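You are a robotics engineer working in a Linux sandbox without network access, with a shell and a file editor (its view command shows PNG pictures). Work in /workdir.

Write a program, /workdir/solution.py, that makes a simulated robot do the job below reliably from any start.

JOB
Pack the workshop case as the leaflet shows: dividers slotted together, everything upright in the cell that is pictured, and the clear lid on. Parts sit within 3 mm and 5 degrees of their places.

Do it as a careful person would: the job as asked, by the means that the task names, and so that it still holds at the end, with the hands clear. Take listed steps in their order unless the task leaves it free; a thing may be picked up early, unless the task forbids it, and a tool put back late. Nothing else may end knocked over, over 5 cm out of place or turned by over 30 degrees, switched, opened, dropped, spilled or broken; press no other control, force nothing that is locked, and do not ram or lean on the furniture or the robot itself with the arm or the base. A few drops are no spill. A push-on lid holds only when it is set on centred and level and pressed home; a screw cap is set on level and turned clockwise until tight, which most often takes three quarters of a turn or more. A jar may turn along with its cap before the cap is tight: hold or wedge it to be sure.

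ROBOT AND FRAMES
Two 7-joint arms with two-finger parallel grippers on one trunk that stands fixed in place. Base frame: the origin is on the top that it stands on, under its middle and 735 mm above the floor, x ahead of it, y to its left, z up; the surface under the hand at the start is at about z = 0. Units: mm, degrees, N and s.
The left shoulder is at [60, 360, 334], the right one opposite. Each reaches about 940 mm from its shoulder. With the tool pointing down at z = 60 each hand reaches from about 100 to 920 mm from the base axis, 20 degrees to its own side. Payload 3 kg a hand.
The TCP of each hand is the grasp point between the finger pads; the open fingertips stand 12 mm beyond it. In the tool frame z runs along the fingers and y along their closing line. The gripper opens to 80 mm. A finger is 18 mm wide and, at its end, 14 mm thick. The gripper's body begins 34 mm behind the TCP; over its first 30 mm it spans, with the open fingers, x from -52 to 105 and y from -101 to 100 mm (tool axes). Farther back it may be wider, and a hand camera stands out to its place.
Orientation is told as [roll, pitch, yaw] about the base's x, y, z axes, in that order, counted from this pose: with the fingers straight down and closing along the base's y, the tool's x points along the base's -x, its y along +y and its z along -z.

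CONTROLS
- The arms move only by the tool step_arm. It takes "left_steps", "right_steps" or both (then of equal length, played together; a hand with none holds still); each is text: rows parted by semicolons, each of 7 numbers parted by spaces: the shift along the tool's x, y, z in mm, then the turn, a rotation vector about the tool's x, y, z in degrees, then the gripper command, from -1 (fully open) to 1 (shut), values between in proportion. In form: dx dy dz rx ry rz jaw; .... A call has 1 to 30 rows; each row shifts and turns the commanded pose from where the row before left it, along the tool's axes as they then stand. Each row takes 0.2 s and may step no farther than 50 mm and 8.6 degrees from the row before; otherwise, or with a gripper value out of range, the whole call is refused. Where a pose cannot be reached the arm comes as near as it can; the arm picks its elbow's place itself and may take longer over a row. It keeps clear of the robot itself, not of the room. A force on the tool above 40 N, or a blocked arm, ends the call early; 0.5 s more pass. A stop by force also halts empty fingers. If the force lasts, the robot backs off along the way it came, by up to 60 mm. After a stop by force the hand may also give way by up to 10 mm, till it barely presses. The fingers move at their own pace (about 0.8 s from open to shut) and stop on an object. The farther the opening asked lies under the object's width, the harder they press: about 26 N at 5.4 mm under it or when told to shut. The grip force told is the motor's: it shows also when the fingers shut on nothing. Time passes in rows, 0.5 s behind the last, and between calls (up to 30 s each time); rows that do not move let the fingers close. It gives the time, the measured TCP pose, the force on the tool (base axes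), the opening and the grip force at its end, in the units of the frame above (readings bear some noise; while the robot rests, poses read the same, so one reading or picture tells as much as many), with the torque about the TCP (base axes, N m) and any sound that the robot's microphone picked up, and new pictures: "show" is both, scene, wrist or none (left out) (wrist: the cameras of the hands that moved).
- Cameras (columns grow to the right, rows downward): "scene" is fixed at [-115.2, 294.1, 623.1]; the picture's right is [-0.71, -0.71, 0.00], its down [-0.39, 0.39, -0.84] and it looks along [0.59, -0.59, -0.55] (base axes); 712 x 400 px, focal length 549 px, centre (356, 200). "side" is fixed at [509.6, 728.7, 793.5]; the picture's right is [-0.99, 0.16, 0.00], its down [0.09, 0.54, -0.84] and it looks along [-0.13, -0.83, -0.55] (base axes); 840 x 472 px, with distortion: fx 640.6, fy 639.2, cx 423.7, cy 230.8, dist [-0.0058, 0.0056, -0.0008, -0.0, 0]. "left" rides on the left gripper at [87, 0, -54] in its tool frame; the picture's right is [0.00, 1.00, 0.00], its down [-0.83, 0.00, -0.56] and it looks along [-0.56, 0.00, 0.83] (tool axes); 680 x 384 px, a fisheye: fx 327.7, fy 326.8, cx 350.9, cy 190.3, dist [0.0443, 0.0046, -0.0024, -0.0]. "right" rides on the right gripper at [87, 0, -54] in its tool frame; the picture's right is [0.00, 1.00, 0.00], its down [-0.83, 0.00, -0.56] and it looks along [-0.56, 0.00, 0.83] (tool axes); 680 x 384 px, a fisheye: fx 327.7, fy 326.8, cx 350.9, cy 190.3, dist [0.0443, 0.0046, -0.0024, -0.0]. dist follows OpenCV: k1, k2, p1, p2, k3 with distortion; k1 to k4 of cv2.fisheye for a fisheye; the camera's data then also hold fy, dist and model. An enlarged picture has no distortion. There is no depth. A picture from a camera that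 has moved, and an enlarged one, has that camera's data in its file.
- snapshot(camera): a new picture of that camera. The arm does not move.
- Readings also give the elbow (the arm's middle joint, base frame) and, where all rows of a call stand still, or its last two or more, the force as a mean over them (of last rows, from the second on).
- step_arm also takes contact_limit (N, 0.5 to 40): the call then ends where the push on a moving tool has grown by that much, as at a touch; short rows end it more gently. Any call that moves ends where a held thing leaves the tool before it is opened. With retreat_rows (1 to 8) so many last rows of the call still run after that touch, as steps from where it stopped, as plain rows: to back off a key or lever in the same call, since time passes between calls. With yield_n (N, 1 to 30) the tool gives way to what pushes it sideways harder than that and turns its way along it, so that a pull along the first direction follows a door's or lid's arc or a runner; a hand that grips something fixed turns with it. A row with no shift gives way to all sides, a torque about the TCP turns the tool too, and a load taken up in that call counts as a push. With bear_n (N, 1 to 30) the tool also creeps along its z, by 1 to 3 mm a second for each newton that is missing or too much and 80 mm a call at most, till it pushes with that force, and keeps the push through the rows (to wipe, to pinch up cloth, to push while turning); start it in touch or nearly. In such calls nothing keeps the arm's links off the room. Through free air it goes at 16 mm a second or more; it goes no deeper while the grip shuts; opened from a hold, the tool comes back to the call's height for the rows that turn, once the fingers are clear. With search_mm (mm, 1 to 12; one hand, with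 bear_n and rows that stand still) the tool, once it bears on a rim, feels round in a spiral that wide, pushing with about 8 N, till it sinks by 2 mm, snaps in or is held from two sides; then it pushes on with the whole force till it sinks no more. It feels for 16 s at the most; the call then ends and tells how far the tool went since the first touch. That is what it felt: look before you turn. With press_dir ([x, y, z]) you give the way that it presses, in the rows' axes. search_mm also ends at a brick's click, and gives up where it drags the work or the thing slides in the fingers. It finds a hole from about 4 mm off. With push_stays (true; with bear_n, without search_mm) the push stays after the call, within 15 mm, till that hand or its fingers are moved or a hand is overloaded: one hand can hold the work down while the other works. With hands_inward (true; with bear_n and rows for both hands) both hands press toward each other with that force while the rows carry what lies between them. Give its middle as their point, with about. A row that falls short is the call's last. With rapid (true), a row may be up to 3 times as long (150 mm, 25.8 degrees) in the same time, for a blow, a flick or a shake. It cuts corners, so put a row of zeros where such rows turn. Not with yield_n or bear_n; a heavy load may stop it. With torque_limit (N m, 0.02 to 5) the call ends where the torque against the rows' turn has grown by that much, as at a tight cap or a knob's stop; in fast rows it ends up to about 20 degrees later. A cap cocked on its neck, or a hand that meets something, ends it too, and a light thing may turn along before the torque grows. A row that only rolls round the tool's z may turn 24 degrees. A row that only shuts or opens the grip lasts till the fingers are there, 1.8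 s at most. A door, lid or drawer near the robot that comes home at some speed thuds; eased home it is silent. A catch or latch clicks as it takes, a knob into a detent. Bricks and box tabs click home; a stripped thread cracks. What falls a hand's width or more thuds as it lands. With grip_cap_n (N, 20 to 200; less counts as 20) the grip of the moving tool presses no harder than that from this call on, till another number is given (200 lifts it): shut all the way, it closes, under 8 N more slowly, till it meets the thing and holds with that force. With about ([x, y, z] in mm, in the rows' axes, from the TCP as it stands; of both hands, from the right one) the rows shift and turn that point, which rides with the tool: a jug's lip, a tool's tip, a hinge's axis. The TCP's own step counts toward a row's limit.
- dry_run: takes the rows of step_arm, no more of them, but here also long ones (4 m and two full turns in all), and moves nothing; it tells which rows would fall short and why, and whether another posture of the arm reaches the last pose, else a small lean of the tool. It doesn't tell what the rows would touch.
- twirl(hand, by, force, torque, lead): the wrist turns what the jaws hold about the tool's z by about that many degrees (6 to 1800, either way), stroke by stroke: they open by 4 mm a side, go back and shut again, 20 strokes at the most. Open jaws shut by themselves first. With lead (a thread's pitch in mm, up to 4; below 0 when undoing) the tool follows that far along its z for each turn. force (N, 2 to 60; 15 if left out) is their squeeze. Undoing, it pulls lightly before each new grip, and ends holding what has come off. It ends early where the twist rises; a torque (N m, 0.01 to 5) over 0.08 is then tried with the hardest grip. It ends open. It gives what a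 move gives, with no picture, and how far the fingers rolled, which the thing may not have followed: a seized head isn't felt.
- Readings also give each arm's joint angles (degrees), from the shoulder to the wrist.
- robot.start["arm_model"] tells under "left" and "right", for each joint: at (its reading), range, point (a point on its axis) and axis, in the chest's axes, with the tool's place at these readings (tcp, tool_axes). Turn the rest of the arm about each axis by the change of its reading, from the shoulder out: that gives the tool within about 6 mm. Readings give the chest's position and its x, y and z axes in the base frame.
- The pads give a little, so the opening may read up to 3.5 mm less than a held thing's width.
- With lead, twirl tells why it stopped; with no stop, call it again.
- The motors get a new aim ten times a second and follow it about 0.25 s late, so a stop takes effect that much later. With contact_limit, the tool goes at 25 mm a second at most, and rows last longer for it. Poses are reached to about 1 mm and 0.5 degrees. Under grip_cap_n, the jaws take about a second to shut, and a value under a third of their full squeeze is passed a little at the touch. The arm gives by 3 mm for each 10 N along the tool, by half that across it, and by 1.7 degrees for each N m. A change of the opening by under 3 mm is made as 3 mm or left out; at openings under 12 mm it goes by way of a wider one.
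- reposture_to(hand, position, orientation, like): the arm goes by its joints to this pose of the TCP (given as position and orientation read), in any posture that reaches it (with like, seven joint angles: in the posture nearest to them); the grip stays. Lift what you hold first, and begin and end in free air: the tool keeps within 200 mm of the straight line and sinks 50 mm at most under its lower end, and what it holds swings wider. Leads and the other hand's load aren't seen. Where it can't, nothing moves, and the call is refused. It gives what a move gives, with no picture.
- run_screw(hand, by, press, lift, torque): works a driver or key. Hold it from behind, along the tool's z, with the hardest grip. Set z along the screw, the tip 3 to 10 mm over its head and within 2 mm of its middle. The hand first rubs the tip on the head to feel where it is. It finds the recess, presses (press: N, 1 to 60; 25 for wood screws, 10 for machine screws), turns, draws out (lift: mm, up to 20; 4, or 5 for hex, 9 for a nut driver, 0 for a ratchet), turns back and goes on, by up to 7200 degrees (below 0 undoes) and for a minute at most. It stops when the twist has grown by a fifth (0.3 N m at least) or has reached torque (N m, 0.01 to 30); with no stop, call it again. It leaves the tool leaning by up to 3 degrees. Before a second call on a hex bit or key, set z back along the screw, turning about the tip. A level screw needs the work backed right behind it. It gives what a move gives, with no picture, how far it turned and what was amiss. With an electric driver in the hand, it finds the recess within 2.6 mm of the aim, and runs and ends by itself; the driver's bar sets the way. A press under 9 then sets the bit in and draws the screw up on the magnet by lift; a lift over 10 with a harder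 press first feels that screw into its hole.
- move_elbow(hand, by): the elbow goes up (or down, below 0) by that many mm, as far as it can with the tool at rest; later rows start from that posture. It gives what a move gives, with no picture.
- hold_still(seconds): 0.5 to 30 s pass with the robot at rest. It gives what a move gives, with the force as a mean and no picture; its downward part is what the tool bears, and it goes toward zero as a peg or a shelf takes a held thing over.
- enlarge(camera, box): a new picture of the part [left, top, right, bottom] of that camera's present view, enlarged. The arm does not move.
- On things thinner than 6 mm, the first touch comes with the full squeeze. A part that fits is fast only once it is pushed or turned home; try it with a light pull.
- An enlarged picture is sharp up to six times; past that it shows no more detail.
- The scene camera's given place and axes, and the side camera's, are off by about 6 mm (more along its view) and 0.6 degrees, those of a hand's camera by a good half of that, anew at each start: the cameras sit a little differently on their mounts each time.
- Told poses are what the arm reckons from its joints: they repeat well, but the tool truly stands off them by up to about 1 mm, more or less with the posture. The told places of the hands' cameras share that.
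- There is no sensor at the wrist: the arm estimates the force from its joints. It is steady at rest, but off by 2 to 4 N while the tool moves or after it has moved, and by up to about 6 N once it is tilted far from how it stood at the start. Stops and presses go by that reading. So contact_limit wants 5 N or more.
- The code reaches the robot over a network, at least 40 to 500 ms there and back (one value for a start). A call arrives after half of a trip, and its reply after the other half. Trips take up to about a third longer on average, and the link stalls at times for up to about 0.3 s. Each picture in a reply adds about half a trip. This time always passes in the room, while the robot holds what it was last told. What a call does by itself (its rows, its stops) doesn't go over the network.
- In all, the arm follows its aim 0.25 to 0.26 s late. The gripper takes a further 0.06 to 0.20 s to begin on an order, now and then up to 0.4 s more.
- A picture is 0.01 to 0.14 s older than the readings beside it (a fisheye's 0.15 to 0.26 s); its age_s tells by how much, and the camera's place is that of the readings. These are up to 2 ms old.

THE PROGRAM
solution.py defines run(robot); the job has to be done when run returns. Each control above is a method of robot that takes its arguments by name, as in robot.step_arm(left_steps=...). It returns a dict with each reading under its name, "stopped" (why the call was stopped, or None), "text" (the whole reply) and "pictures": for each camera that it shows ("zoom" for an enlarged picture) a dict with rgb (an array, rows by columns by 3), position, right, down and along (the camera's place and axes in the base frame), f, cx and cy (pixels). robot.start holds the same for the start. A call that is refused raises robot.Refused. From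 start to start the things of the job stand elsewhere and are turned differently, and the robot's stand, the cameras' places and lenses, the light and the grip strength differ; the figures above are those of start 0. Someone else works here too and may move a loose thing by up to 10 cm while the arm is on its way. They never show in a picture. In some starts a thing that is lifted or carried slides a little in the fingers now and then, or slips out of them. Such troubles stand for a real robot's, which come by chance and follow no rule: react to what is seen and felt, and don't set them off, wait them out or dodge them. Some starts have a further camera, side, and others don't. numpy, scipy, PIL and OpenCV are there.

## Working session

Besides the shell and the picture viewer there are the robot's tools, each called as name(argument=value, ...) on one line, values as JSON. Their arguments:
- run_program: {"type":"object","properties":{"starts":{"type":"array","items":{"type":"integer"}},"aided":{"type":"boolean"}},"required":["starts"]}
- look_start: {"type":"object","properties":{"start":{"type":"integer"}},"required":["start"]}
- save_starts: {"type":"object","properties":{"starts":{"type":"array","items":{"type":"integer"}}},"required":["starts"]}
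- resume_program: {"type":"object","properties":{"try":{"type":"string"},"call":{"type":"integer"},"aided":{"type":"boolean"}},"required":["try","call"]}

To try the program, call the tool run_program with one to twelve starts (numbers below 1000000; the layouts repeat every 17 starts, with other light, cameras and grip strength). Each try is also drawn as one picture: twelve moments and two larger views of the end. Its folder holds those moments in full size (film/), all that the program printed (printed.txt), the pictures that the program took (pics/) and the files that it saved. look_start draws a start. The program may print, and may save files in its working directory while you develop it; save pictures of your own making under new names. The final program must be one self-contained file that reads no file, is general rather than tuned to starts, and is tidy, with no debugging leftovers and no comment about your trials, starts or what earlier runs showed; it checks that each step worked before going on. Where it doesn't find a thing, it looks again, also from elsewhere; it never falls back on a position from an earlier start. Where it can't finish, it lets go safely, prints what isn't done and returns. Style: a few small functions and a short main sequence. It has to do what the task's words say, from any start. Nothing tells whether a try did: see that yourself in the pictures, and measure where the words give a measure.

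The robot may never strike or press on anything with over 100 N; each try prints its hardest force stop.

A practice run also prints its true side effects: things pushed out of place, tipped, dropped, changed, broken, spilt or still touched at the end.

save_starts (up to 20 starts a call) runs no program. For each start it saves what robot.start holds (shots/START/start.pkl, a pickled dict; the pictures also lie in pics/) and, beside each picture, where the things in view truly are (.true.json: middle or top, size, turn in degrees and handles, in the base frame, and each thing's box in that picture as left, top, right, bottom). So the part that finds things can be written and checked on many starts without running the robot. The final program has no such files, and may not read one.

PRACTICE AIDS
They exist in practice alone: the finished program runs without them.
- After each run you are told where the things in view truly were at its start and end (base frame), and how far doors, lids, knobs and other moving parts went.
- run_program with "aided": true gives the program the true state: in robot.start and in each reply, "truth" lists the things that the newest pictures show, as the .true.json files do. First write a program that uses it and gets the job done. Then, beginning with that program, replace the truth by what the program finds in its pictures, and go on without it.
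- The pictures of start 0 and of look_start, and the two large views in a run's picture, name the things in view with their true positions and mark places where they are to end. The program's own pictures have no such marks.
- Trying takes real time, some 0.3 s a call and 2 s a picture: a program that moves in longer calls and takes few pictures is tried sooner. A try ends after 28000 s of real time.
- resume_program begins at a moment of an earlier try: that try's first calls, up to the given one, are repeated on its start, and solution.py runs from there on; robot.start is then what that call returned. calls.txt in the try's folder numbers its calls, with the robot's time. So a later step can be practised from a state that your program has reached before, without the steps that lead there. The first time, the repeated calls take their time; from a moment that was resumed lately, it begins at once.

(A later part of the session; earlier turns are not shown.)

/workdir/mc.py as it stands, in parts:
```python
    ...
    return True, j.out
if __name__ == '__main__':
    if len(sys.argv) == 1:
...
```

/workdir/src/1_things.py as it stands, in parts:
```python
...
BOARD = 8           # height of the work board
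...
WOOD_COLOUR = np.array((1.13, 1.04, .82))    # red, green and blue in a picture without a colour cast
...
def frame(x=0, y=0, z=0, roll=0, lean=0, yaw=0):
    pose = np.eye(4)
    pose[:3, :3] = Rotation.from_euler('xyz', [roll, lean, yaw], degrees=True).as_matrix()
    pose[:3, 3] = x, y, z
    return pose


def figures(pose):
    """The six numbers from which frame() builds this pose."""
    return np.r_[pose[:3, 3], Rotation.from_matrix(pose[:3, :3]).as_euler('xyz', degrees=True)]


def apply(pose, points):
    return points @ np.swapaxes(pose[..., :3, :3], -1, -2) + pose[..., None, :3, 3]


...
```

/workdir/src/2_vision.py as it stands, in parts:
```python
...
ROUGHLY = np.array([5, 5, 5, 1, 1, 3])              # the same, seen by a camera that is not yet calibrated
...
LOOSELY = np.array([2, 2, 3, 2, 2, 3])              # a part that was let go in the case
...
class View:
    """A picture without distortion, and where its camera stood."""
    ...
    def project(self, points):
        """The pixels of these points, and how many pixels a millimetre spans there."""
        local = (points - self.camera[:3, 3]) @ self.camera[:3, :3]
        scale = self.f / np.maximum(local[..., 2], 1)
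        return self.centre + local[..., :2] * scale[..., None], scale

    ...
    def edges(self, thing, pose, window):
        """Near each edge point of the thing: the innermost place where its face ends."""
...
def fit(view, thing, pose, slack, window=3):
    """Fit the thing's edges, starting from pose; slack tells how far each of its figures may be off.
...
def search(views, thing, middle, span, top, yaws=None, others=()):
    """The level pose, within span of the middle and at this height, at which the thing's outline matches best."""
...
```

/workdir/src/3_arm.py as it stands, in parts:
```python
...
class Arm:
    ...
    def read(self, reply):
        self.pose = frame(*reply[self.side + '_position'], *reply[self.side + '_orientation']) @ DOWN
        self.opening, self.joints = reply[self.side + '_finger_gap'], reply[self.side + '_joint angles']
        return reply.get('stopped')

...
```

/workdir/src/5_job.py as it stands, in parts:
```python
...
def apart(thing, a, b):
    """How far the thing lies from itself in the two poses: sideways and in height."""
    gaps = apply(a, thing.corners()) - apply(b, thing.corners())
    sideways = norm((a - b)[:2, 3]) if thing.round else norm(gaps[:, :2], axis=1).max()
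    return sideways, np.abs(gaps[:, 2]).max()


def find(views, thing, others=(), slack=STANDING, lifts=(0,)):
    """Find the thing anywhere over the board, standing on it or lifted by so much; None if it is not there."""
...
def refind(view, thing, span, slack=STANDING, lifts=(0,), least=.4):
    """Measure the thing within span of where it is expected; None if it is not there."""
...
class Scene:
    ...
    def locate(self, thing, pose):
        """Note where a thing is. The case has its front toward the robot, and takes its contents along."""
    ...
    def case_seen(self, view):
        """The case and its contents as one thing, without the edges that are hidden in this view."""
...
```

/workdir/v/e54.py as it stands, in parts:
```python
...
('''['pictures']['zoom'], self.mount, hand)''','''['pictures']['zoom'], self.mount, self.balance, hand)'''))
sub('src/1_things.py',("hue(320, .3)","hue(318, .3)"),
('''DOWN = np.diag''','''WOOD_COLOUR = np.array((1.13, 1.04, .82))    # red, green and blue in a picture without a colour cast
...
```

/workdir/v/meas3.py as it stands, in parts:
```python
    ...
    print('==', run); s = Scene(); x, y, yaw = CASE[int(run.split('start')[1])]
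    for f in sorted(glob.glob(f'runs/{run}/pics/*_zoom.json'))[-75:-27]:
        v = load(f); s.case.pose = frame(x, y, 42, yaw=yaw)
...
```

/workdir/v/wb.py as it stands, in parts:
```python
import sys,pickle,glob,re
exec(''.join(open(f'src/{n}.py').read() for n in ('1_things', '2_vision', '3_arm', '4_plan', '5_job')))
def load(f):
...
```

View /workdir/runs/055_start613/pics/889_zoom.png

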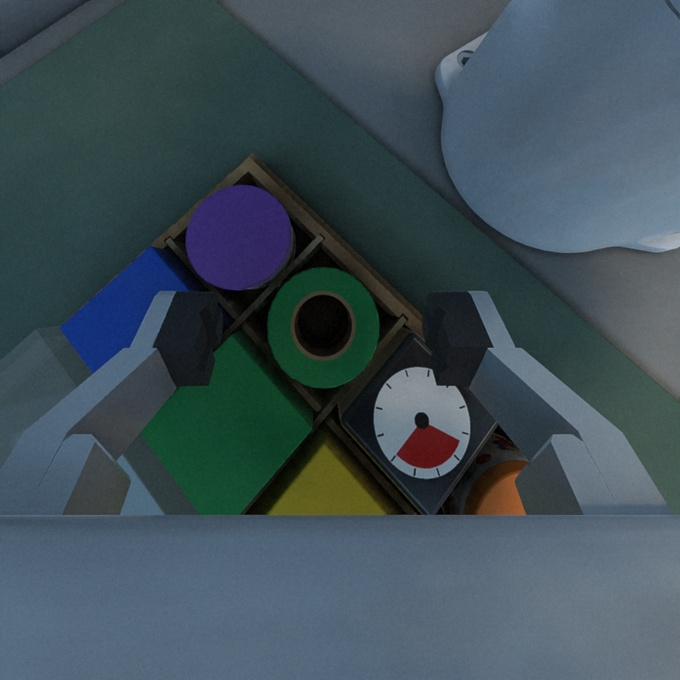

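```bash
cd /workdir && ls runs/055_start613 && tail -60 runs/055_start613/calls.txt | cut -c1-200
```

```text
calls.txt
film
film.png
pics
printed.txt
solution.py
805 1489.0 s enlarge
806 1493.0 s step_arm
807 1494.1 s hold_still
808 1494.2 s enlarge
809 1495.0 s step_arm
810 1497.2 s step_arm
811 1499.5 s step_arm
812 1501.2 s step_arm
813 1502.4 s hold_still
814 1503.4 s step_arm
815 1506.4 s step_arm
816 1507.1 s step_arm
817 1508.2 s hold_still
818 1508.2 s enlarge
819 1509.3 s hold_still
820 1509.4 s enlarge
821 1510.3 s step_arm
822 1511.3 s hold_still
823 1511.4 s enlarge
824 1512.5 s hold_still
825 1512.5 s enlarge
826 1513.5 s step_arm
827 1514.5 s step_arm
828 1515.5 s step_arm
829 1516.5 s hold_still
830 1517.5 s step_arm
831 1518.5 s hold_still
832 1518.6 s enlarge
833 1522.3 s step_arm
834 1529.1 s step_arm
835 1530.2 s hold_still
836 1530.2 s enlarge
837 1531.1 s step_arm
838 1533.2 s step_arm
839 1535.4 s step_arm
840 1536.4 s step_arm
841 1537.5 s hold_still
842 1538.4 s step_arm
843 1540.6 s step_arm
844 1541.4 s step_arm
845 1542.4 s hold_still
846 1542.5 s enlarge
847 1543.8 s hold_still
848 1543.8 s enlarge
849 1544.9 s step_arm
850 1545.9 s hold_still
851 1546.0 s enlarge
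852 1547.3 s hold_still
853 1547.3 s enlarge
854 1548.4 s step_arm
855 1550.1 s step_arm
856 1553.9 s step_arm
857 1555.3 s step_arm
858 1556.4 s hold_still
859 1557.5 s step_arm
860 1558.5 s hold_still
861 1558.6 s enlarge
862 1559.6 s step_arm
863 1560.3 s step_arm
864 1566.5 s step_arm
```

```bash
cd /workdir && sed -n 60,200p src/2_vision.py
```

```text
        rim = self.project(apply(case, rectangle(227, 115)[:, :3]))[0]
        return np.median(sample(self.rgb, rim[None])[0], axis=0)

    def edges(self, thing, pose, window):
        """Near each edge point of the thing: the innermost place where its face ends."""
        points, normals = apply(pose, thing.edges[:, :3]), thing.edges[:, 3:] @ pose[:3, :3].T
        pixels, scale = self.project(points)
        along = self.project(points + np.cross(pose[:3, 2], normals))[0] - pixels
        along /= norm(along, axis=1, keepdims=True) + 1e-9
        across = along[:, ::-1] * (1, -1)
        across *= np.sign(np.sum((self.project(points + normals)[0] - pixels) * across, 1))[:, None]
        limit = np.clip(window * scale, 1.5, 40)
        steps = np.arange(-limit.max() - 4, limit.max() + 4, .5)
        probes = pixels[:, None] + steps[:, None] * across[:, None]
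        profile = np.mean([sample(self.rgb, probes + k * along[:, None]) for k in (-1.5, 0, 1.5)], 0)
        change, rise = (gaussian_filter1d(p, 1.6, axis=1, order=1) for p in (profile, thing.tint(profile)))
        fall = np.where(np.reshape(thing.coloured, (-1, 1)), norm(change, axis=-1) - .002, -rise)
        before, here, after = fall[:, :-2], fall[:, 1:-1], fall[:, 2:]
        peak = (here >= before) & (here > after) & (np.abs(steps[1:-1]) < limit[:, None])
        peak &= (here > .002) & (here > .35 * np.max(here * peak, axis=1, keepdims=True))
        first = np.arange(len(points)), peak.argmax(1)
        bend = np.minimum((before - 2 * here + after)[first], -1e-9)
        offset = steps[1:-1][first[1]] + .25 * (before - after)[first] / bend
        seen = self.shows(pixels)
        return pixels + offset[:, None] * across, across, seen & peak.any(1), seen


def sample(image, pixels):
    return cv2.remap(image, np.float32(pixels), None, cv2.INTER_LINEAR, borderMode=cv2.BORDER_REPLICATE)


def fit(view, thing, pose, slack, window=3):
    """Fit the thing's edges, starting from pose; slack tells how far each of its figures may be off.

    Returns the pose and its support: the share of the edge points in view that agree with it,
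    among those that run lengthwise or those that run across, whichever is less.
    """
    def gaps(change):
        expected, scale = view.project(apply(pose @ frame(*change[:6]), thing.edges[:, :3]))
        return (np.sum((expected - pixels) * across, 1) + change[6]) / np.minimum(scale, 3)

    def misfit(change):
        gap = gaps(change)[hit] * 5 / window
        return np.r_[np.sign(gap) * np.sqrt(np.log1p(gap ** 2)), 2 * change / slack]

    change, slack = np.zeros(7), np.r_[slack, .3]
    for window in (window, max(window / 2, 1.4), 1.2, .8):
        pixels, across, hit, seen = view.edges(thing, pose @ frame(*change[:6]), window)
        change = least_squares(misfit, change, x_scale=slack, method='lm', max_nfev=150).x
    agree, ends = hit & (np.abs(gaps(change)) < .5), np.abs(thing.edges[:, 3]) > .7
    support = min(agree[group].sum() / max(seen[group].sum(), min(group.sum() / 4, 20)) for group in (ends, ~ends))
    return pose @ frame(*change[:6]), support


def depth_inside(block, pose, points):
    """How far the points lie inside a block's outline, and how high its top is at each."""
    x, y, length, width, top, radius, slope = block
    yaw = np.arctan2(pose[1, 0], pose[0, 0])
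    dx, dy = points[..., 0] - pose[0, 3], points[..., 1] - pose[1, 3]
    u, v = dx * np.cos(yaw) + dy * np.sin(yaw) - x, dy * np.cos(yaw) - dx * np.sin(yaw) - y
    outside = np.hypot(np.maximum(np.abs(u) - length / 2 + radius, 0),
                       np.maximum(np.abs(v) - width / 2 + radius, 0))
    return radius - outside, pose[2, 3] + top + slope * u


def outline_field(views, thing, grid, others):
    """The direction, as a complex number, in which the thing's tint falls off on a level grid."""
    field, nearest = np.zeros(grid.shape[:2], np.complex64), np.full(grid.shape[:2], np.inf)
    for view in views:
        pixels = view.project(grid)[0]
        plan = cv2.GaussianBlur(sample(thing.tint(view.rgb), pixels), (0, 0), .8)
        dx, dy = np.gradient(-plan)
        distance = norm(grid - view.camera[:3, 3], axis=-1)
        better = view.shows(pixels) & (distance < nearest)
        field[better] = ((dx + 1j * dy) / (np.hypot(dx, dy) + .015))[better]
        nearest[better] = distance[better]
    for other in others:
        field[depth_inside((0, 0, *other.size[:2], 0, 0, 0), other.pose, grid)[0] > -3] = 0
    return field


def search(views, thing, middle, span, top, yaws=None, others=()):
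    """The level pose, within span of the middle and at this height, at which the thing's outline matches best."""
    radius = norm(thing.edges[:, :2], axis=1).max()
    if yaws is None:
        yaws = [0] if thing.round else np.arange(0, thing.symmetry, min(5, 90 / radius))
    span = np.broadcast_to(span, 2).astype(int)
    xs, ys = (m + fft.ifftshift(np.arange(n) - n // 2) for m, n in
              zip(middle, [fft.next_fast_len(int(2 * (s + radius + 3))) for s in span]))
    spectra = {}
    for z in np.unique(thing.edges[:, 2]):
        grid = np.stack(np.meshgrid(np.sort(xs), np.sort(ys), top + z, indexing='ij'), -1)[:, :, 0]
        spectra[z] = fft.fft2(fft.ifftshift(outline_field(views, thing, grid, others)))
    allowed = np.outer(np.abs(xs - middle[0]) <= span[0], np.abs(ys - middle[1]) <= span[1])
    best, pose = -np.inf, None
    for yaw in yaws:
        total = 0
        for z, spectrum in spectra.items():
            edges = thing.edges[thing.edges[:, 2] == z]
            points, normals = (edges[:, [0, 3]] + 1j * edges[:, [1, 4]]).T * np.exp(1j * np.radians(yaw))
            kernel = np.zeros_like(spectrum)
            np.add.at(kernel, (np.int_(points.real.round()), np.int_(points.imag.round())), normals)
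            total = total + spectrum * fft.fft2(kernel).conj()
        score = fft.ifft2(total).real * allowed / len(thing.edges)
        i, j = np.unravel_index(score.argmax(), score.shape)
        if score[i, j] > best:
            best, pose = score[i, j], frame(xs[i], ys[j], top, yaw=yaw)
    return pose, best


def evidence(view, thing, wood, lookalikes, greys):
    """How much each pixel speaks for the thing's own colour and for white, with the case's wood as the standard.

    Nothing counts where one of the boxes of lookalikes is seen, and no grey where one of the greys is.
    """
    def vote(seen, boxes, against=-.4):
        cells = np.float32(view.free & view.cells_past(lookalikes + boxes)).T
        return np.where(seen, seen, against) * cv2.resize(cells, seen.shape[::-1], interpolation=cv2.INTER_NEAREST)

    r, g, b = np.moveaxis(view.rgb / wood, -1, 0)
    grey = (b > 1.2 * r) & (b < 2 * g) & (g * g < 1.1 * r * b)
    if thing.thin:
        own = vote(np.clip(5.2 * g - 3.2 * r - 2.2, 0, 1) * (g < 1.27 * r) * (b < 1.19 * g) * (b > .8 * g), [], 0)
    elif thing.coloured:
        rgb = np.dstack([1.12 * r, g, .77 * b])
        own = vote(thing.tint(rgb) > .5 * brightness(rgb), [])
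    else:
        own = vote(grey & (g < .8), greys)
    return np.float32(np.dstack([own, vote(grey & (g > .75), greys) * thing.skin[:, 7].any()]))


def guesses(view, votes, count=7000):
    """Random poses, roughly level, that lie behind the pixels which speak for a thing."""
    spots = np.argwhere(votes.max(-1) > .5)[:, ::-1]
    pixels = DICE.choice(spots, count) if len(spots) else np.tile(view.centre, (count, 1))
    rays = np.c_[(pixels - view.centre) / view.f, np.ones(count)] @ view.camera[:3, :3].T
    poses = np.tile(np.eye(4), (count, 1, 1))
    heights = DICE.uniform(BOARD, 80, (count, 1))
    poses[:, :3, 3] = view.camera[:3, 3] + rays * (heights - view.camera[2, 3]) / rays[:, 2:]
    angles = np.c_[DICE.normal(0, .25, (count, 2)), DICE.uniform(0, 2 * np.pi, count)]
    poses[:, :3, :3] = Rotation.from_euler('xyz', angles).as_matrix()
```

```bash
cd /workdir && cat src/3_arm.py
```

```text
# ---------------------------------------------------------------- arms

def hand_points():
    """Points on the hand in the tool frame: x, y, z, the finger they ride on, the room they need."""
    profile = [*product((-9, 0, 9), (12, 8, 4, 0, -6, -12, -17, -21, -25)), *product((-6, -3, 3, 6), (12,))]
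    points = [(x, side * y, z, side, 1.5) for side, (x, z) in product((-1, 1), profile)
              for y in np.linspace(0, np.interp(z, (-25, -6), (26, 14)), 5)]
    shell = [(side * x, y, z) for side in (-1, 1) for x, z in ((19, -34), (30, -52), (30, -95), (20, -135))
             for y in np.linspace(-101, 101, 15)]
    shell += [(x, y, z) for x, z in ((-52, -45), (-52, -80), (-38, -45), (105, -58), (86, -41), (70, -62))
              for y in (-17, 0, 17)]
    shell += [(46 * np.cos(a), 46 * np.sin(a), z) for a in np.radians(range(0, 360, 45))
              for z in (-110, -170, -230, -280)]
    return np.vstack([points, np.c_[shell, np.tile((0, 4), (len(shell), 1))]])


HAND = hand_points()


def headroom(poses, gap, obstacles, caution=1, tips=12):
    """How far the hand could sink from each of these poses before it comes too near to anything.

    The fingers count only as far as tips beyond the grasp point.
    """
    points = apply(poses, np.minimum(HAND[:, :3], (np.inf, np.inf, tips)) + np.outer(HAND[:, 3], (0, gap / 2, 0)))
    margin, room = HAND[:, 4] * caution, np.full(poses.shape[:-2], np.inf)
    for thing in obstacles:
        for block in thing.blocks:
            inside, top = depth_inside(block, thing.pose, points)
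            over = np.where(inside > -margin, points[..., 2] - top - margin * (1 + block[-1]), np.inf)
            room = np.minimum(room, over.min(-1))
    return room


def rows_between(start, end, jaw, step):
    turn = Rotation.from_matrix(start[:3, :3].T @ end[:3, :3]).as_rotvec(degrees=True)
    shift = start[:3, :3].T @ (end[:3, 3] - start[:3, 3])
    count = max(1, int(np.ceil(max(norm(shift) / step, norm(turn) / 8))))
    back = [Rotation.from_rotvec(-turn * i / count, degrees=True) for i in range(count)]
    return [' '.join(f'{v:.3f}' for v in (*b.apply(shift) / count, *turn / count, jaw)) for b in back]


class Arm:
    def __init__(self, robot, side, shoulder, headings, rest, open_air, outlooks, meeting):
        self.robot, self.side, self.headings, self.outlooks = robot, side, headings, outlooks
        self.shoulder, self.rest, self.open_air = np.array(shoulder), rest @ DOWN, np.array(open_air)
        self.meeting = meeting          # where it holds a divider out to the other hand
        self.gap, self.calibrated = 80, False
        self.mount, self.balance = np.eye(4), np.ones(3)    # what corrects its camera's pose and colours
        self.load = self.grip = None    # the thing held, and its pose in the tool frame
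        self.read(robot.start)
        self.lens = robot.start['pictures'][side]
        self.eye = inv(self.pose) @ camera_pose(self.lens)

    def read(self, reply):
        self.pose = frame(*reply[self.side + '_position'], *reply[self.side + '_orientation']) @ DOWN
        self.opening, self.joints = reply[self.side + '_finger_gap'], reply[self.side + '_joint angles']
        return reply.get('stopped')

    def heading(self, poses):
        """The way the hand leans, counted within the range that its wrist can turn."""
        yaw = np.degrees(np.arctan2(-poses[..., 0, 1], poses[..., 1, 1]))
        middle = np.mean(self.headings)
        return (yaw - middle + 180) % 360 - 180 + middle

    def reaches(self, poses):
        """Whether the wrist can be there: at a distance that the elbow allows, clear of the other shoulder,
        and on the left high enough for the forearm to pass over the workplace next to this one."""
        axis = poses[..., :3, 2]
        wrist = poses[..., :3, 3] - 207 * axis - self.shoulder
        along = np.sum(wrist * axis, -1)
        stretch = np.hypot(along, norm(wrist - along[..., None] * axis, axis=-1) - 88)
        heading = self.heading(poses)
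        clear = norm(wrist - (0, -780 * np.sign(self.shoulder[1]), 0), axis=-1) > 242
        clear &= (self.side == 'right') | (wrist[..., 2] + self.shoulder[2] > 175)
        return clear & (stretch > 218) & (stretch < 695) & (heading > self.headings[0]) & (heading < self.headings[1])

    def move(self, *poses, step=45, **limits):
        """Go straight from pose to pose. Returns why the arm stopped early, or None."""
        poses = self.pose, *poses
        rows = [row for start, end in zip(poses, poses[1:])
                for row in rows_between(start, end, 1 - self.gap / 40, step)]
        for first in range(0, len(rows), 30):
            steps = {self.side + '_steps': ';'.join(rows[first:first + 30])}
            stopped = self.read(self.robot.step_arm(**steps, **limits))
            if stopped:
                return stopped

    def go(self, *poses):
        stopped = self.move(*poses)
        if not stopped and norm((self.pose - poses[-1])[:3, 3]) > 3:    # it was pressing on something at first
            stopped = self.move(poses[-1])
        if self.load and not self.holds():
            raise Trouble(f'the {self.load.name} has left the hand')
        if stopped or norm((self.pose - poses[-1])[:3, 3]) > 6:
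            raise Trouble(f'the {self.side} arm did not get where it should: {stopped or "out of reach"}')

    def touch_down(self, goal, further=3):
        """Sink to the goal and a little further, or until something is met. Returns how far above it the tool is."""
        if not self.move(backed(goal, 8), step=5, contact_limit=7):
            self.move(backed(goal, -further), step=1, contact_limit=7)
        return (self.pose - goal)[2, 3]

    def nearest_clear(self, pose, obstacles):
        """This pose, drawn toward open air until the arm reaches it and touches nothing."""
        for _ in range(60):
            if self.reaches(pose) and headroom(pose, self.opening, obstacles) > 0:
                break
            away = self.open_air - pose[:3, 3]
            pose = frame(*4 * away / (norm(away) + 1e-9)) @ pose
        return pose

    def straighten(self):
        """Bring an elbow that has swung sideways back over the line from the shoulder to the wrist."""
        x, y, z, *angles = figures(self.pose @ DOWN).tolist()
        self.read(self.robot.reposture_to(hand=self.side, position=[x, y, z], orientation=angles,
                                          like=[0, -15, 0, 148, 0, 66, 0]))

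    def travel(self, goal, obstacles, height=140):
        """Go up, over and down to the goal; toward the wall, with the elbow upright."""
        if self.side == 'right' and goal[1, 3] < WALL + 250 and abs(self.joints[2]) > 30:
            self.travel(frame(*self.open_air + DICE.uniform(0, 50, 3), lean=20) @ DOWN, obstacles)
            self.straighten()
        start, end = (np.r_[figures(p @ DOWN)[:5], self.heading(p)] for p in (self.pose, goal))
        start[2], end[2] = max(start[2], height), max(end[2], height)
        count = 2 + int(max(norm((end - start)[:3]) / 44, norm((end - start)[3:]) / 7.5))
        way = [self.nearest_clear(frame(*spot) @ DOWN, obstacles) for spot in np.linspace(start, end, count)]
        self.go(raised(self.pose, np.clip(height - self.pose[2, 3], 0, 45)), *way,
                raised(goal, np.clip(height - goal[2, 3], 0, 25)), goal)

    def set_gap(self, gap):
        self.gap = gap
        self.move(self.pose)
        self.read(self.robot.hold_still(seconds=.5))

    def holds(self):
        return self.opening > .4 * self.load.width

    def grasp(self, thing, pose, grip):
        """Come down on the thing, which has this pose, and close the fingers on it."""
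        goal = pose @ grip
        self.go(backed(goal, 45))
        if self.touch_down(goal, 3 * thing.sheet) > (1.8 if thing.sheet else 3):
            self.go(backed(goal, 45))
            raise Trouble(f'something is in the way of the {thing.name}')
        self.set_gap(0)
        self.load, self.grip = thing, inv(self.pose) @ pose
        self.grip[1, 3] = 0
        if not self.holds():
            raise Trouble(f'the fingers did not close on the {thing.name}')

    def release(self):
        self.set_gap(max(self.load.width + 7, 14))
        self.load = None
        self.go(raised(self.pose, 50))

    def look(self, points, at_load=False):
        """An enlarged picture from the hand's camera that takes in these points."""
        self.read(self.robot.hold_still(seconds=.5))
        local = apply(inv(self.pose @ self.eye), points)
        slopes = np.clip(local[:, :2] / np.maximum(local[:, 2:], 1), -1.6, (1.6, .9))
        half = min(np.ptp(slopes, axis=0).max() * .53 + .1, 1.3)
        x, y = np.clip((slopes.min(0) + slopes.max(0)) / 2, (half - 1.35, -.55), (1.35 - half, .55))
        rays = np.array([(x - half, y), (x, y), (x + half, y)])
        radius = norm(rays, axis=1, keepdims=True) + 1e-9
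        u, v = ((self.lens['cx'], self.lens['cy']) + 1.03 * self.lens['f'] * rays * np.arctan(radius) / radius).T
        box = [int(u[0]), int(v[1] - 5), int(u[2]), int(v[1] + 5)]
        hand = [(self.pose @ frame(z=-64), (42, 202, 60))]
        hand += [(self.pose @ frame(0, side * (self.opening / 2 + 10), -11), (18, 19, 46)) for side in (-1, 1)]
        if self.load and not at_load:
            hand.append(self.load.box(self.pose @ self.grip))
        return View(self.robot.enlarge(camera=self.side, box=box)['pictures']['zoom'], self.mount, self.balance, hand)
```

```bash
cd /workdir && cat src/4_plan.py
```

```text
# ---------------------------------------------------------------- planning

Plan = namedtuple('Plan', 'arm grip twist gap')


def grip_pose(lean, offset, depth):
    """The tool in a thing's frame, with the fingertips reaching depth below its top."""
    tip = 12 * np.cos(np.radians(lean)) + 9 * np.sin(np.radians(lean))
    return frame(offset, 0, tip - depth, lean=lean) @ DOWN


def out_of_reach(arm, poses, rise=55):
    """No cost for poses that the arm reaches and can rise from, an endless one for the others."""
    return np.where(arm.reaches(poses) & arm.reaches(raised(poses, rise)), 0, np.inf)


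def drop_heights(thing, target, grips, obstacles, slack=0):
    """How far above the target the fingers have to let go so as to touch nothing. Only a cell guides a part down."""
    drop = np.maximum(-headroom(target @ grips, thing.width + 9, obstacles), 0)
    guided = thing.small and target[2, 3] - thing.size[2] > BOARD + 4
    return np.where(drop - slack < (CASE_DEPTH + 4 if guided else 1 if thing is thing.whole else 7), drop, np.inf)


def plan_grip(arms, thing, start, target, obstacles, variety=0):
    """The arm and the grip with which the thing is best taken at start to be left at the target, or None.

    With variety, a grip that is a little worse may be chosen: another one than that which did not work.
    """
    ways = np.array(list(product(range(0, 53, 4), thing.offsets, thing.depths)))
    grips = np.array([frame(yaw=yaw) for yaw in thing.turns])[:, None] @ [grip_pose(*way) for way in ways]
    approaches = [(0, 12), (0, 6)]    # how far the hand is turned from the thing, and the fingers' play
    if thing.small and not thing.round:
        approaches += [(-7, 12), (7, 12)]
    picks = np.array([start @ frame(yaw=twist) @ grips for twist, _ in approaches])
    places = target @ grips

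    tips = 7 if thing.sheet else 12
    pick_cost = np.array([
        np.where(headroom(poses, thing.width + play, obstacles, 1, tips) > 1.5, abs(twist) + 12 - play, np.inf)
        + 6 * (headroom(poses, thing.width + play, obstacles, 2.5, tips) < 0)
        for poses, (twist, play) in zip(picks, approaches)])
    place_cost = .3 * drop_heights(thing, target, grips, obstacles) + variety * DICE.random(places.shape[:2])
    place_cost += .25 * np.abs(ways[:, 0] - 16) + .15 * np.abs(ways[:, 1]) + (4 + 10 * thing.thin) * (ways[:, 1] < 0)
    place_cost += 2 * (thing.depths[0] - ways[:, 2])
    same = np.where((thing.turns[:, None] - thing.turns) % thing.symmetry == 0, 0, np.inf)

    best, plan = np.inf, None
    for rank, arm in enumerate(arms):
        cost = ((pick_cost + out_of_reach(arm, picks))[:, :, None] + same[:, :, None] + 25 * rank
                + place_cost + out_of_reach(arm, places)
                + .03 * np.abs(arm.heading(picks)[:, :, None] - arm.heading(places)))
        if cost.min() < best:
            best, (k, i, _, way) = cost.min(), np.unravel_index(cost.argmin(), cost.shape)
            plan = Plan(arm, grips[i, way], approaches[k][0], thing.width + approaches[k][1])
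    return plan


def plan_release(arm, target, obstacles):
    """The turn, of those that leave the held thing the same, in which it is best left at the target,
    and how far above the target it has to be let go; None if it cannot be left there."""
    turns = np.array([frame(yaw=yaw) for yaw in range(0, 360, arm.load.symmetry)])
    poses = target @ turns @ inv(arm.grip)
    drop = drop_heights(arm.load, target, turns @ inv(arm.grip), obstacles, slack=2)
    cost = .3 * drop + out_of_reach(arm, poses, 40) + .03 * np.abs(arm.heading(poses) - arm.heading(arm.pose))
    return (turns[cost.argmin()], drop[cost.argmin()]) if cost.min() < np.inf else None


def stand_ins(part):
    """What to take a fallen part for when it is gripped and set down, the best first.

    A small part may be set on an edge from which it rocks upright, or else on another side than now.
    """
    if part.thin:
        offsets = np.arange(6 - part.size[0] / 2, part.size[0] / 2 - 5, 4)
        if slant(part.pose) <= 50:
            return [part.stand_in(frame(), offsets, part.depths)]
        return [part.stand_in(frame(roll=90 - roll), offsets, (3 + 28 * np.sin(np.radians(abs(roll))),))
                for roll in (0, figures(part.pose @ frame(roll=90))[3])]
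    if not part.small:
        return [part]
    ranked, spins = [], range(0, 90, 15 if part.round else 90)
    for spin, side, tilt in product(spins, QUARTER_TURNS, (0, 15, -15, 28, -28, 40, -40)):
        turn = frame(yaw=spin) @ side @ frame(lean=tilt)
        pose = part.pose @ turn
        if abs(pose[2, 1]) < .55 and slant(pose) < 80 and slant(side) < 135:
            curved = part.round and slant(turn) > 5 and abs(turn[2, 1]) < .5    # where the fingers meet it
            depths = part.extent(turn)[2] / 2 + np.array((5, 0) if curved else (3, -3, -9, -14, -17.5))
            cost = 10 * slant(side) + abs(tilt) + slant(pose) / 2 + 100 * abs(pose[2, 1])
            ranked.append((cost, part.stand_in(turn, (0,), depths[depths > 7 + abs(tilt) / 10])))
    return [stand_in for _, stand_in in sorted(ranked, key=itemgetter(0))]


def plan_handover(arms, divider, seat, obstacles):
    """For a divider that lies flat: a grip by its edges, and one by its faces for the other hand; or None."""
    for giver, taker in permutations(arms):
        give = plan_grip([giver], divider.flat, divider.pose @ divider.flat.shift, giver.meeting, obstacles)
        if give:
            upright = frame(*giver.meeting[:3, 3], roll=90, yaw=figures(giver.meeting)[5])
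            hand = Thing('hand', (44, 134, 0), None, None, 360).at(upright @ frame(give.grip[0, 3], 101, 101, roll=-90))
            take = plan_grip([taker], divider, upright @ inv(divider.flat.shift), seat, [hand, *obstacles])
            if take:
                return give, take
```

```bash
cd /workdir && cat > v/tilt.py <<'EOF'
"""tilt.py run...: the green roll's fitted pose in the picture taken after it was let go"""
import sys, json, glob, re
exec(''.join(open(f'src/{n}.py').read() for n in ('1_things', '2_vision', '3_arm', '4_plan', '5_job')))
note = lambda *a: None
np.set_printoptions(precision=1, suppress=True, linewidth=220, sign='+', floatmode='fixed')
def load(f, mount=np.eye(4), bal=np.ones(3)):
    d = json.load(open(f)); d['rgb'] = cv2.imread(f[:-5] + '.png')[..., ::-1]
    return View(d, mount, bal, [])
def calib(fs, s):
    v = load(fs[0]); s.locate(s.case, find([v], s.case, (), ROUGHLY, (-6, 0, 6)))
    seen, wood = [], np.zeros(3)
    for f in fs[1:4]:
        view = load(f); pose = refind(view, s.case_seen(view), 20, ROUGHLY, range(-12, 13, 3))
        seen.append((view.camera, inv(view.camera) @ pose)); wood += view.wood(pose)
    def misfit(x):
        case = frame(x[6], x[7], BOARD + s.case.size[2], yaw=x[8])
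        errors = [figures(inv(case) @ camera @ frame(*x[:6]) @ pose) for camera, pose in seen]
        return np.r_[(errors / np.repeat((.4, .1), 3)).ravel(), x[:6] / np.repeat((4, .5), 3)]
    r = least_squares(misfit, np.r_[np.zeros(6), figures(pose)[[0, 1, 5]]])
    return frame(*r.x[:6]), WOOD_COLOUR * wood.mean() / wood
if __name__ == '__main__':
  for run in sys.argv[1:]:
    s = Scene(); fs = sorted(glob.glob(f'runs/{run}/pics/*_zoom.json'), key=lambda f: int(f.split('/')[-1].split('_')[0]))
    try:
        mount, bal = calib(fs, s)
    except Exception as e:
        print(run, 'calib', e); continue
    s.packed = s.parts[:12]
    for p in s.parts: p.pose = s.case.pose @ p.place
    f = fs[-7]; v = load(f, mount, bal)
    roll = s.parts[12]
    # the roll gives the first guess, since the case may have been moved
    q, sc = search([v], s.parts[11], s.parts[11].pose[:2, 3], 100, 59, [0])
    s.locate(s.case, frame(*(q - s.parts[11].pose)[:2, 3]) @ s.case.pose)
    pose = refind(v, s.case_seen(v), 16, least=.2)
    if pose is None: print(run, 'no case'); continue
    s.locate(s.case, pose); seat = pose @ roll.place; roll.pose = seat
    out = []
    for slack in (LOOSELY, np.array([3, 3, 5, 8, 8, 3])):
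        q = refind(v, roll, 8, slack, range(0, 30, 7))
        if q is None: out.append('none'); continue
        _, sup = fit(v, roll, q, slack)
        x, y, _, _, _, yaw = figures(inv(seat) @ q)
        out.append('%s sup %.2f apart %.1f' % (figures(inv(seat) @ q)[:5], sup, apart(roll, q, seat @ frame(x, y, yaw=yaw))[1]))
    print(run, f.split('/')[-1][:4], figures(pose)[[0, 1, 5]], ' | '.join(out), flush=True)
EOF
python3 v/tilt.py $(cd runs; ls -d 055_*)
```

```text
055_start612 551_ [+305.0 -370.3  -91.0] none | none
055_start613 889_ [+273.6 -363.9  -89.0] [-0.9 +0.3 +0.0 -0.1 +0.5] sup 1.00 apart 0.3 | [-0.9 +0.3 +0.0 -0.4 +1.0] sup 1.00 apart 0.6
055_start614 461_ [+284.2 -369.7  -89.4] [-0.9 +0.9 +0.9 -0.6 +0.4] sup 1.00 apart 1.4 | [-0.8 +0.9 +1.0 -1.1 +0.7] sup 1.00 apart 1.8
055_start615 461_ [+297.3 -375.1  -88.7] [-0.5 -0.2 +0.7 -0.3 -0.4] sup 0.95 apart 1.0 | [-0.5 -0.2 +0.8 -0.4 -0.7] sup 0.95 apart 1.3
055_start616 478_ [+282.6 -374.1  -88.7] [+0.3 +0.8 +0.1 -0.3 +0.3] sup 0.90 apart 0.4 | [+0.4 +0.8 +0.2 -0.4 +0.4] sup 0.90 apart 0.5
055_start617 479_ [+287.7 -374.6  -89.1] [+0.0 +0.3 +0.3 -0.4 +0.9] sup 1.00 apart 0.8 | [+0.1 +0.3 +0.3 -1.0 +2.3] sup 1.00 apart 1.7
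055_start618 503_ [+304.3 -370.1  -90.1] none | none
055_start619 466_ [+306.9 -370.8  -90.2] [+0.1 +0.2 +0.2 -0.7 +0.1] sup 0.95 apart 0.5 | [+0.1 +0.2 +0.2 -0.9 +0.2] sup 0.95 apart 0.7
055_start630 475_ [+272.7 -365.1  -88.6] [+0.1 +0.9 +0.1 -0.4 +0.6] sup 1.00 apart 0.6 | [+0.1 +0.9 +0.1 -0.8 +1.5] sup 1.00 apart 1.2
055_start633 670_ [+284.6 -350.2  -91.6] [+1.2 +1.0 +1.2 -0.7 +0.7] sup 1.00 apart 1.8 | [+1.2 +1.1 +1.3 -1.5 +1.3] sup 1.00 apart 2.5
055_start647 541_ [+271.2 -365.3  -90.1] [+0.3 +0.6 -0.3 -0.6 +0.5] sup 1.00 apart 0.7 | [+0.3 +0.7 -0.2 -1.3 +1.1] sup 1.00 apart 1.2
055_start650 524_ [+282.6 -374.0  -88.9] [-2.2 -1.0 +1.3 -0.2 +0.4] sup 0.75 apart 1.5 | [-2.4 -0.9 +1.7 -0.2 +0.6] sup 0.75 apart 2.0
```

```bash
cd /workdir && cat > v/tilt2.py <<'EOF'
import sys
sys.argv, runs = sys.argv[:1], sys.argv[1:]
src = open('v/tilt.py').read().split("if __name__")[0]; exec(src)
for run in runs:
    s = Scene(); fs = sorted(glob.glob(f'runs/{run}/pics/*_zoom.json'), key=lambda f: int(f.split('/')[-1].split('_')[0]))
    mount, bal = calib(fs, s)
    s.packed = s.parts[:12]
    for p in s.parts: p.pose = s.case.pose @ p.place
    v = load(fs[-7], mount, bal); roll = s.parts[12]
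    q, sc = search([v], s.parts[11], s.parts[11].pose[:2, 3], 100, 59, [0])
    s.locate(s.case, frame(*(q - s.parts[11].pose)[:2, 3]) @ s.case.pose)
    s.locate(s.case, refind(v, s.case_seen(v), 16, least=.2))
    for f in fs[-7:]:
        v = load(f, mount, bal); out = []
        for k in (12, 11):
            p = copy(s.parts[k]); seat = s.case.pose @ p.place
            q, sup = fit(v, p, seat, np.array([3, 3, 5, 8, 8, 3]), 4)
            out.append('%s %s sup %.2f' % (p.name, figures(inv(seat) @ q)[:5], sup))
        print(run, f.split('/')[-1][:4], ' | '.join(out), flush=True)
EOF
python3 v/tilt2.py 055_start613 055_start630; tail -12 runs/055_start613/calls.txt; tail -12 runs/055_start630/calls.txt; ls runs/055_start613/film
```

```text
055_start613 889_ green roll [-0.9 +0.3 +0.0 -0.4 +1.0] sup 1.00 | magnet tub [-0.6 -0.0 -0.2 -0.5 +0.9] sup 0.81
055_start613 894_ green roll [-0.0 +0.0 -0.0 +0.0 +0.0] sup 0.00 | magnet tub [+0.0 +0.0 +0.0 +0.0 +0.0] sup 0.00
055_start613 904_ green roll [-3.3 +2.3 +1.7 +8.6 -0.7] sup 0.71 | magnet tub [-1.4 +1.2 -1.3 -0.8 -0.4] sup 0.93
055_start613 906_ green roll [-3.5 +2.2 +1.3 +8.1 -0.4] sup 0.79 | magnet tub [-1.4 +1.1 -1.0 +0.5 +0.1] sup 0.89
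055_start613 909_ green roll [-3.8 +2.3 +1.2 +7.9 -0.4] sup 0.69 | magnet tub [-1.7 +1.2 -1.3 -0.1 +0.2] sup 0.89
055_start613 911_ green roll [-3.7 +2.3 +1.3 +8.5 -0.5] sup 0.69 | magnet tub [-1.7 +1.2 -1.3 +0.5 +0.0] sup 0.93
055_start613 919_ green roll [-3.2 +1.5 +0.7 +8.3 +0.3] sup 0.64 | magnet tub [-1.1 +1.2 -1.0 -0.7 -0.0] sup 0.94
055_start630 475_ green roll [+0.1 +0.9 +0.1 -0.8 +1.5] sup 1.00 | magnet tub [+0.4 +1.3 +0.3 -0.1 +1.2] sup 0.89
055_start630 480_ green roll [+0.0 +0.0 +0.0 -0.0 +0.0] sup 0.00 | magnet tub [+0.0 +0.0 +0.0 -0.0 +0.0] sup 0.00
055_start630 490_ green roll [+1.3 +1.8 +5.3 -1.9 -6.0] sup 0.10 | magnet tub [+2.4 -0.1 +1.1 -0.7 +1.7] sup 0.18
055_start630 492_ green roll [+1.7 -1.4 +1.9 +3.2 +0.4] sup 0.10 | magnet tub [+2.4 -0.2 +1.5 -2.5 +2.4] sup 0.22
055_start630 495_ green roll [+3.0 -5.2 -0.7 -4.1 -7.0] sup 0.50 | magnet tub [+1.6 +0.4 +2.6 -4.1 -2.1] sup 0.22
055_start630 497_ green roll [+0.2 +3.7 +0.8 +4.3 -2.9] sup 0.15 | magnet tub [+3.9 -4.3 -0.6 -4.0 -2.4] sup 0.88
055_start630 506_ green roll [-3.1 +3.0 +0.1 -3.8 -1.0] sup 0.17 | magnet tub [+2.5 -0.1 +1.2 -1.4 +1.3] sup 0.19
853 1547.3 s enlarge
854 1548.4 s step_arm
855 1550.1 s step_arm
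856 1553.9 s step_arm
857 1555.3 s step_arm
858 1556.4 s hold_still
859 1557.5 s step_arm
860 1558.5 s hold_still
861 1558.6 s enlarge
862 1559.6 s step_arm
863 1560.3 s step_arm
864 1566.5 s step_arm
451 732.9 s enlarge
452 734.2 s step_arm
453 736.6 s step_arm
454 740.2 s step_arm
455 741.4 s step_arm
456 742.6 s hold_still
457 744.0 s step_arm
458 745.2 s hold_still
459 745.5 s enlarge
460 746.9 s step_arm
461 747.9 s step_arm
462 754.3 s step_arm
00_0s.png
01_44s.png
02_100s.png
03_160s.png
04_240s.png
05_357s.png
06_514s.png
07_717s.png
08_949s.png
09_1179s.png
10_1380s.png
11_1567s.png
```

```bash
cd /workdir && python3 - <<'EOF'
import cv2, numpy as np
ims=[]
for f in ('runs/055_start613/pics/911_zoom.png','runs/055_start613/pics/919_zoom.png'):
    im=cv2.imread(f); print(im.shape)
    h,w=im.shape[:2]
    c=im[int(h*.05):int(h*.8), int(w*.35):int(w*.9)]
    c=cv2.resize(c,None,fx=2,fy=2,interpolation=cv2.INTER_CUBIC).astype(float)
    lo,hi=np.percentile(c,2,axis=(0,1)),np.percentile(c,97,axis=(0,1))
    ims.append(np.clip((c-lo)/(hi-lo)*255,0,255).astype(np.uint8))
cv2.imwrite('v/a.png',np.hstack(ims))
EOF
```

```text
(680, 680, 3)
(680, 680, 3)
```

View /workdir/v/a.png

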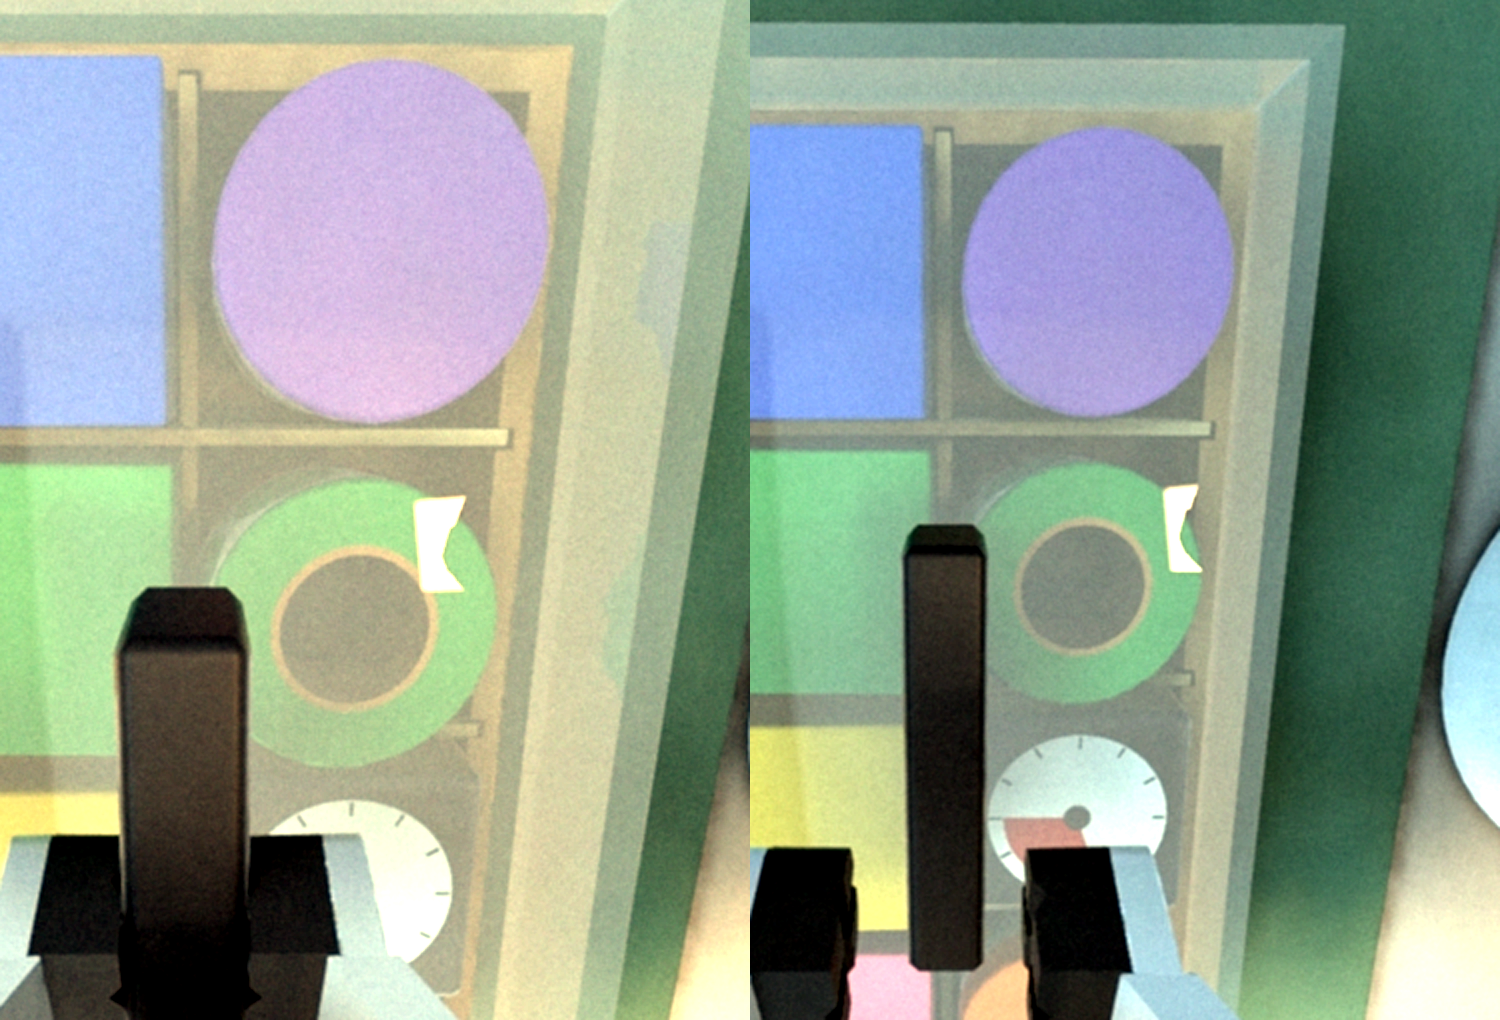

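```bash
cd /workdir && cat > v/tilt3.py <<'EOF'
import sys
src = open('v/tilt.py').read().split("if __name__")[0]; exec(src)
run = '055_start613'
s = Scene(); fs = sorted(glob.glob(f'runs/{run}/pics/*_zoom.json'), key=lambda f: int(f.split('/')[-1].split('_')[0]))
mount, bal = calib(fs, s)
s.packed = s.parts[:12]
for p in s.parts: p.pose = s.case.pose @ p.place
v = load(fs[-7], mount, bal); roll = s.parts[12]
q, sc = search([v], s.parts[11], s.parts[11].pose[:2, 3], 100, 59, [0])
s.locate(s.case, frame(*(q - s.parts[11].pose)[:2, 3]) @ s.case.pose)
s.locate(s.case, refind(v, s.case_seen(v), 16, least=.2))
seat = s.case.pose @ roll.place
print('camera in seat frame', figures(inv(seat) @ v.camera)[:3], 'f', v.f)
def rms(q):
    pixels, across, hit, seen = v.edges(roll, q, .8)
    e, sc = v.project(apply(q, roll.edges[:, :3]))
    g = (np.sum((e - pixels) * across, 1) / sc)[hit]
    return np.std(g), hit.mean()
for roll_, lean_ in ((0, 0), (8, 0), (-8, 0), (0, 8), (0, -8), (6, 6), (6, -6), (-6, 6), (-6, -6)):
    q, sup = fit(v, roll, seat @ frame(0, 0, 0, roll_, lean_), np.array([4, 4, 6, .1, .1, .1]))
    q2, sup2 = fit(v, roll, q, np.array([4, 4, 6, 20, 20, .1]))
    print((roll_, lean_), figures(inv(seat) @ q)[:5], 'sup %.2f rms %.3f' % (sup, rms(q)[0]), '-> free', figures(inv(seat) @ q2)[:5], 'rms %.3f' % rms(q2)[0])
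for f in fs[-12:]:
    d = json.load(open(f)); print(f.split('/')[-1], np.round(d['position']), np.round(d['along'], 2), {k: d[k] for k in d if k in ('age_s', 'camera', 't')})
im = cv2.imread(fs[-7][:-5] + '.png')[240:420, 235:415]
cv2.imwrite('v/a.png', cv2.resize(np.clip((im / 255.) ** .55 * 300, 0, 255).astype(np.uint8), None, fx=5, fy=5, interpolation=cv2.INTER_CUBIC))
EOF
python3 v/tilt3.py
```

```text
camera in seat frame [  +8.7   -9.8 +163.3] f 345.2
(0, 0) [-0.9 +0.3 +0.1 -0.0 +0.0] sup 1.00 rms 0.096 -> free [-0.9 +0.3 +0.0 -0.4 +1.0] rms 0.093
(8, 0) [-0.9 -0.0 -0.2 +8.0 +0.0] sup 1.00 rms 0.168 -> free [-0.9 +0.3 +0.0 -0.3 +1.0] rms 0.094
(-8, 0) [-0.8 +0.6 +1.2 -8.0 +0.0] sup 0.98 rms 0.218 -> free [-0.9 +0.3 +0.0 -0.5 +1.0] rms 0.093
(0, 8) [-0.5 +0.3 +0.1 +0.0 +8.0] sup 1.00 rms 0.158 -> free [-0.9 +0.3 +0.0 -0.4 +1.1] rms 0.093
(0, -8) [-1.2 +0.2 +1.3 +0.0 -8.0] sup 0.92 rms 0.252 -> free [-0.9 +0.3 +0.0 -0.4 +0.9] rms 0.094
(6, 6) [-0.6 +0.0 -0.2 +6.0 +6.0] sup 1.00 rms 0.159 -> free [-0.9 +0.3 -0.0 -0.2 +1.0] rms 0.094
(6, -6) [-1.1 +0.1 +0.5 +6.0 -6.0] sup 0.92 rms 0.235 -> free [-0.9 +0.3 +0.0 -0.4 +1.0] rms 0.096
(-6, 6) [-0.6 +0.6 +0.6 -6.0 +6.0] sup 1.00 rms 0.191 -> free [-0.9 +0.4 +0.0 -0.6 +1.1] rms 0.095
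(-6, -6) [-1.1 +0.5 +1.4 -6.0 -6.0] sup 0.90 rms 0.279 -> free [-0.9 +0.3 +0.0 -0.3 +0.8] rms 0.095
865_zoom.json [+181.0 -635.0 +189.0] [-0.2 -0.2 -0.9] {'age_s': 0.227}
875_zoom.json [+239.0 -401.0 +210.0] [-0.2 -0.2 -0.9] {'age_s': 0.218}
877_zoom.json [+239.0 -401.0 +210.0] [-0.2 -0.2 -0.9] {'age_s': 0.221}
880_zoom.json [+238.0 -401.0 +188.0] [-0.2 -0.2 -0.9] {'age_s': 0.222}
882_zoom.json [+238.0 -401.0 +188.0] [-0.2 -0.2 -0.9] {'age_s': 0.235}
889_zoom.json [+237.0 -400.0 +229.0] [-0.2 -0.2 -0.9] {'age_s': 0.226}
894_zoom.json [+412.0 -430.0 +192.0] [-0.0 +0.2 -1.0] {'age_s': 0.176}
904_zoom.json [+275.0 -427.0 +206.0] [-0.0 +0.2 -1.0] {'age_s': 0.172}
906_zoom.json [+275.0 -427.0 +206.0] [-0.0 +0.2 -1.0] {'age_s': 0.178}
909_zoom.json [+274.0 -426.0 +185.0] [-0.0 +0.2 -1.0] {'age_s': 0.179}
911_zoom.json [+274.0 -426.0 +185.0] [-0.0 +0.2 -1.0] {'age_s': 0.185}
919_zoom.json [+274.0 -427.0 +218.0] [-0.0 +0.2 -1.0] {'age_s': 0.179}
```

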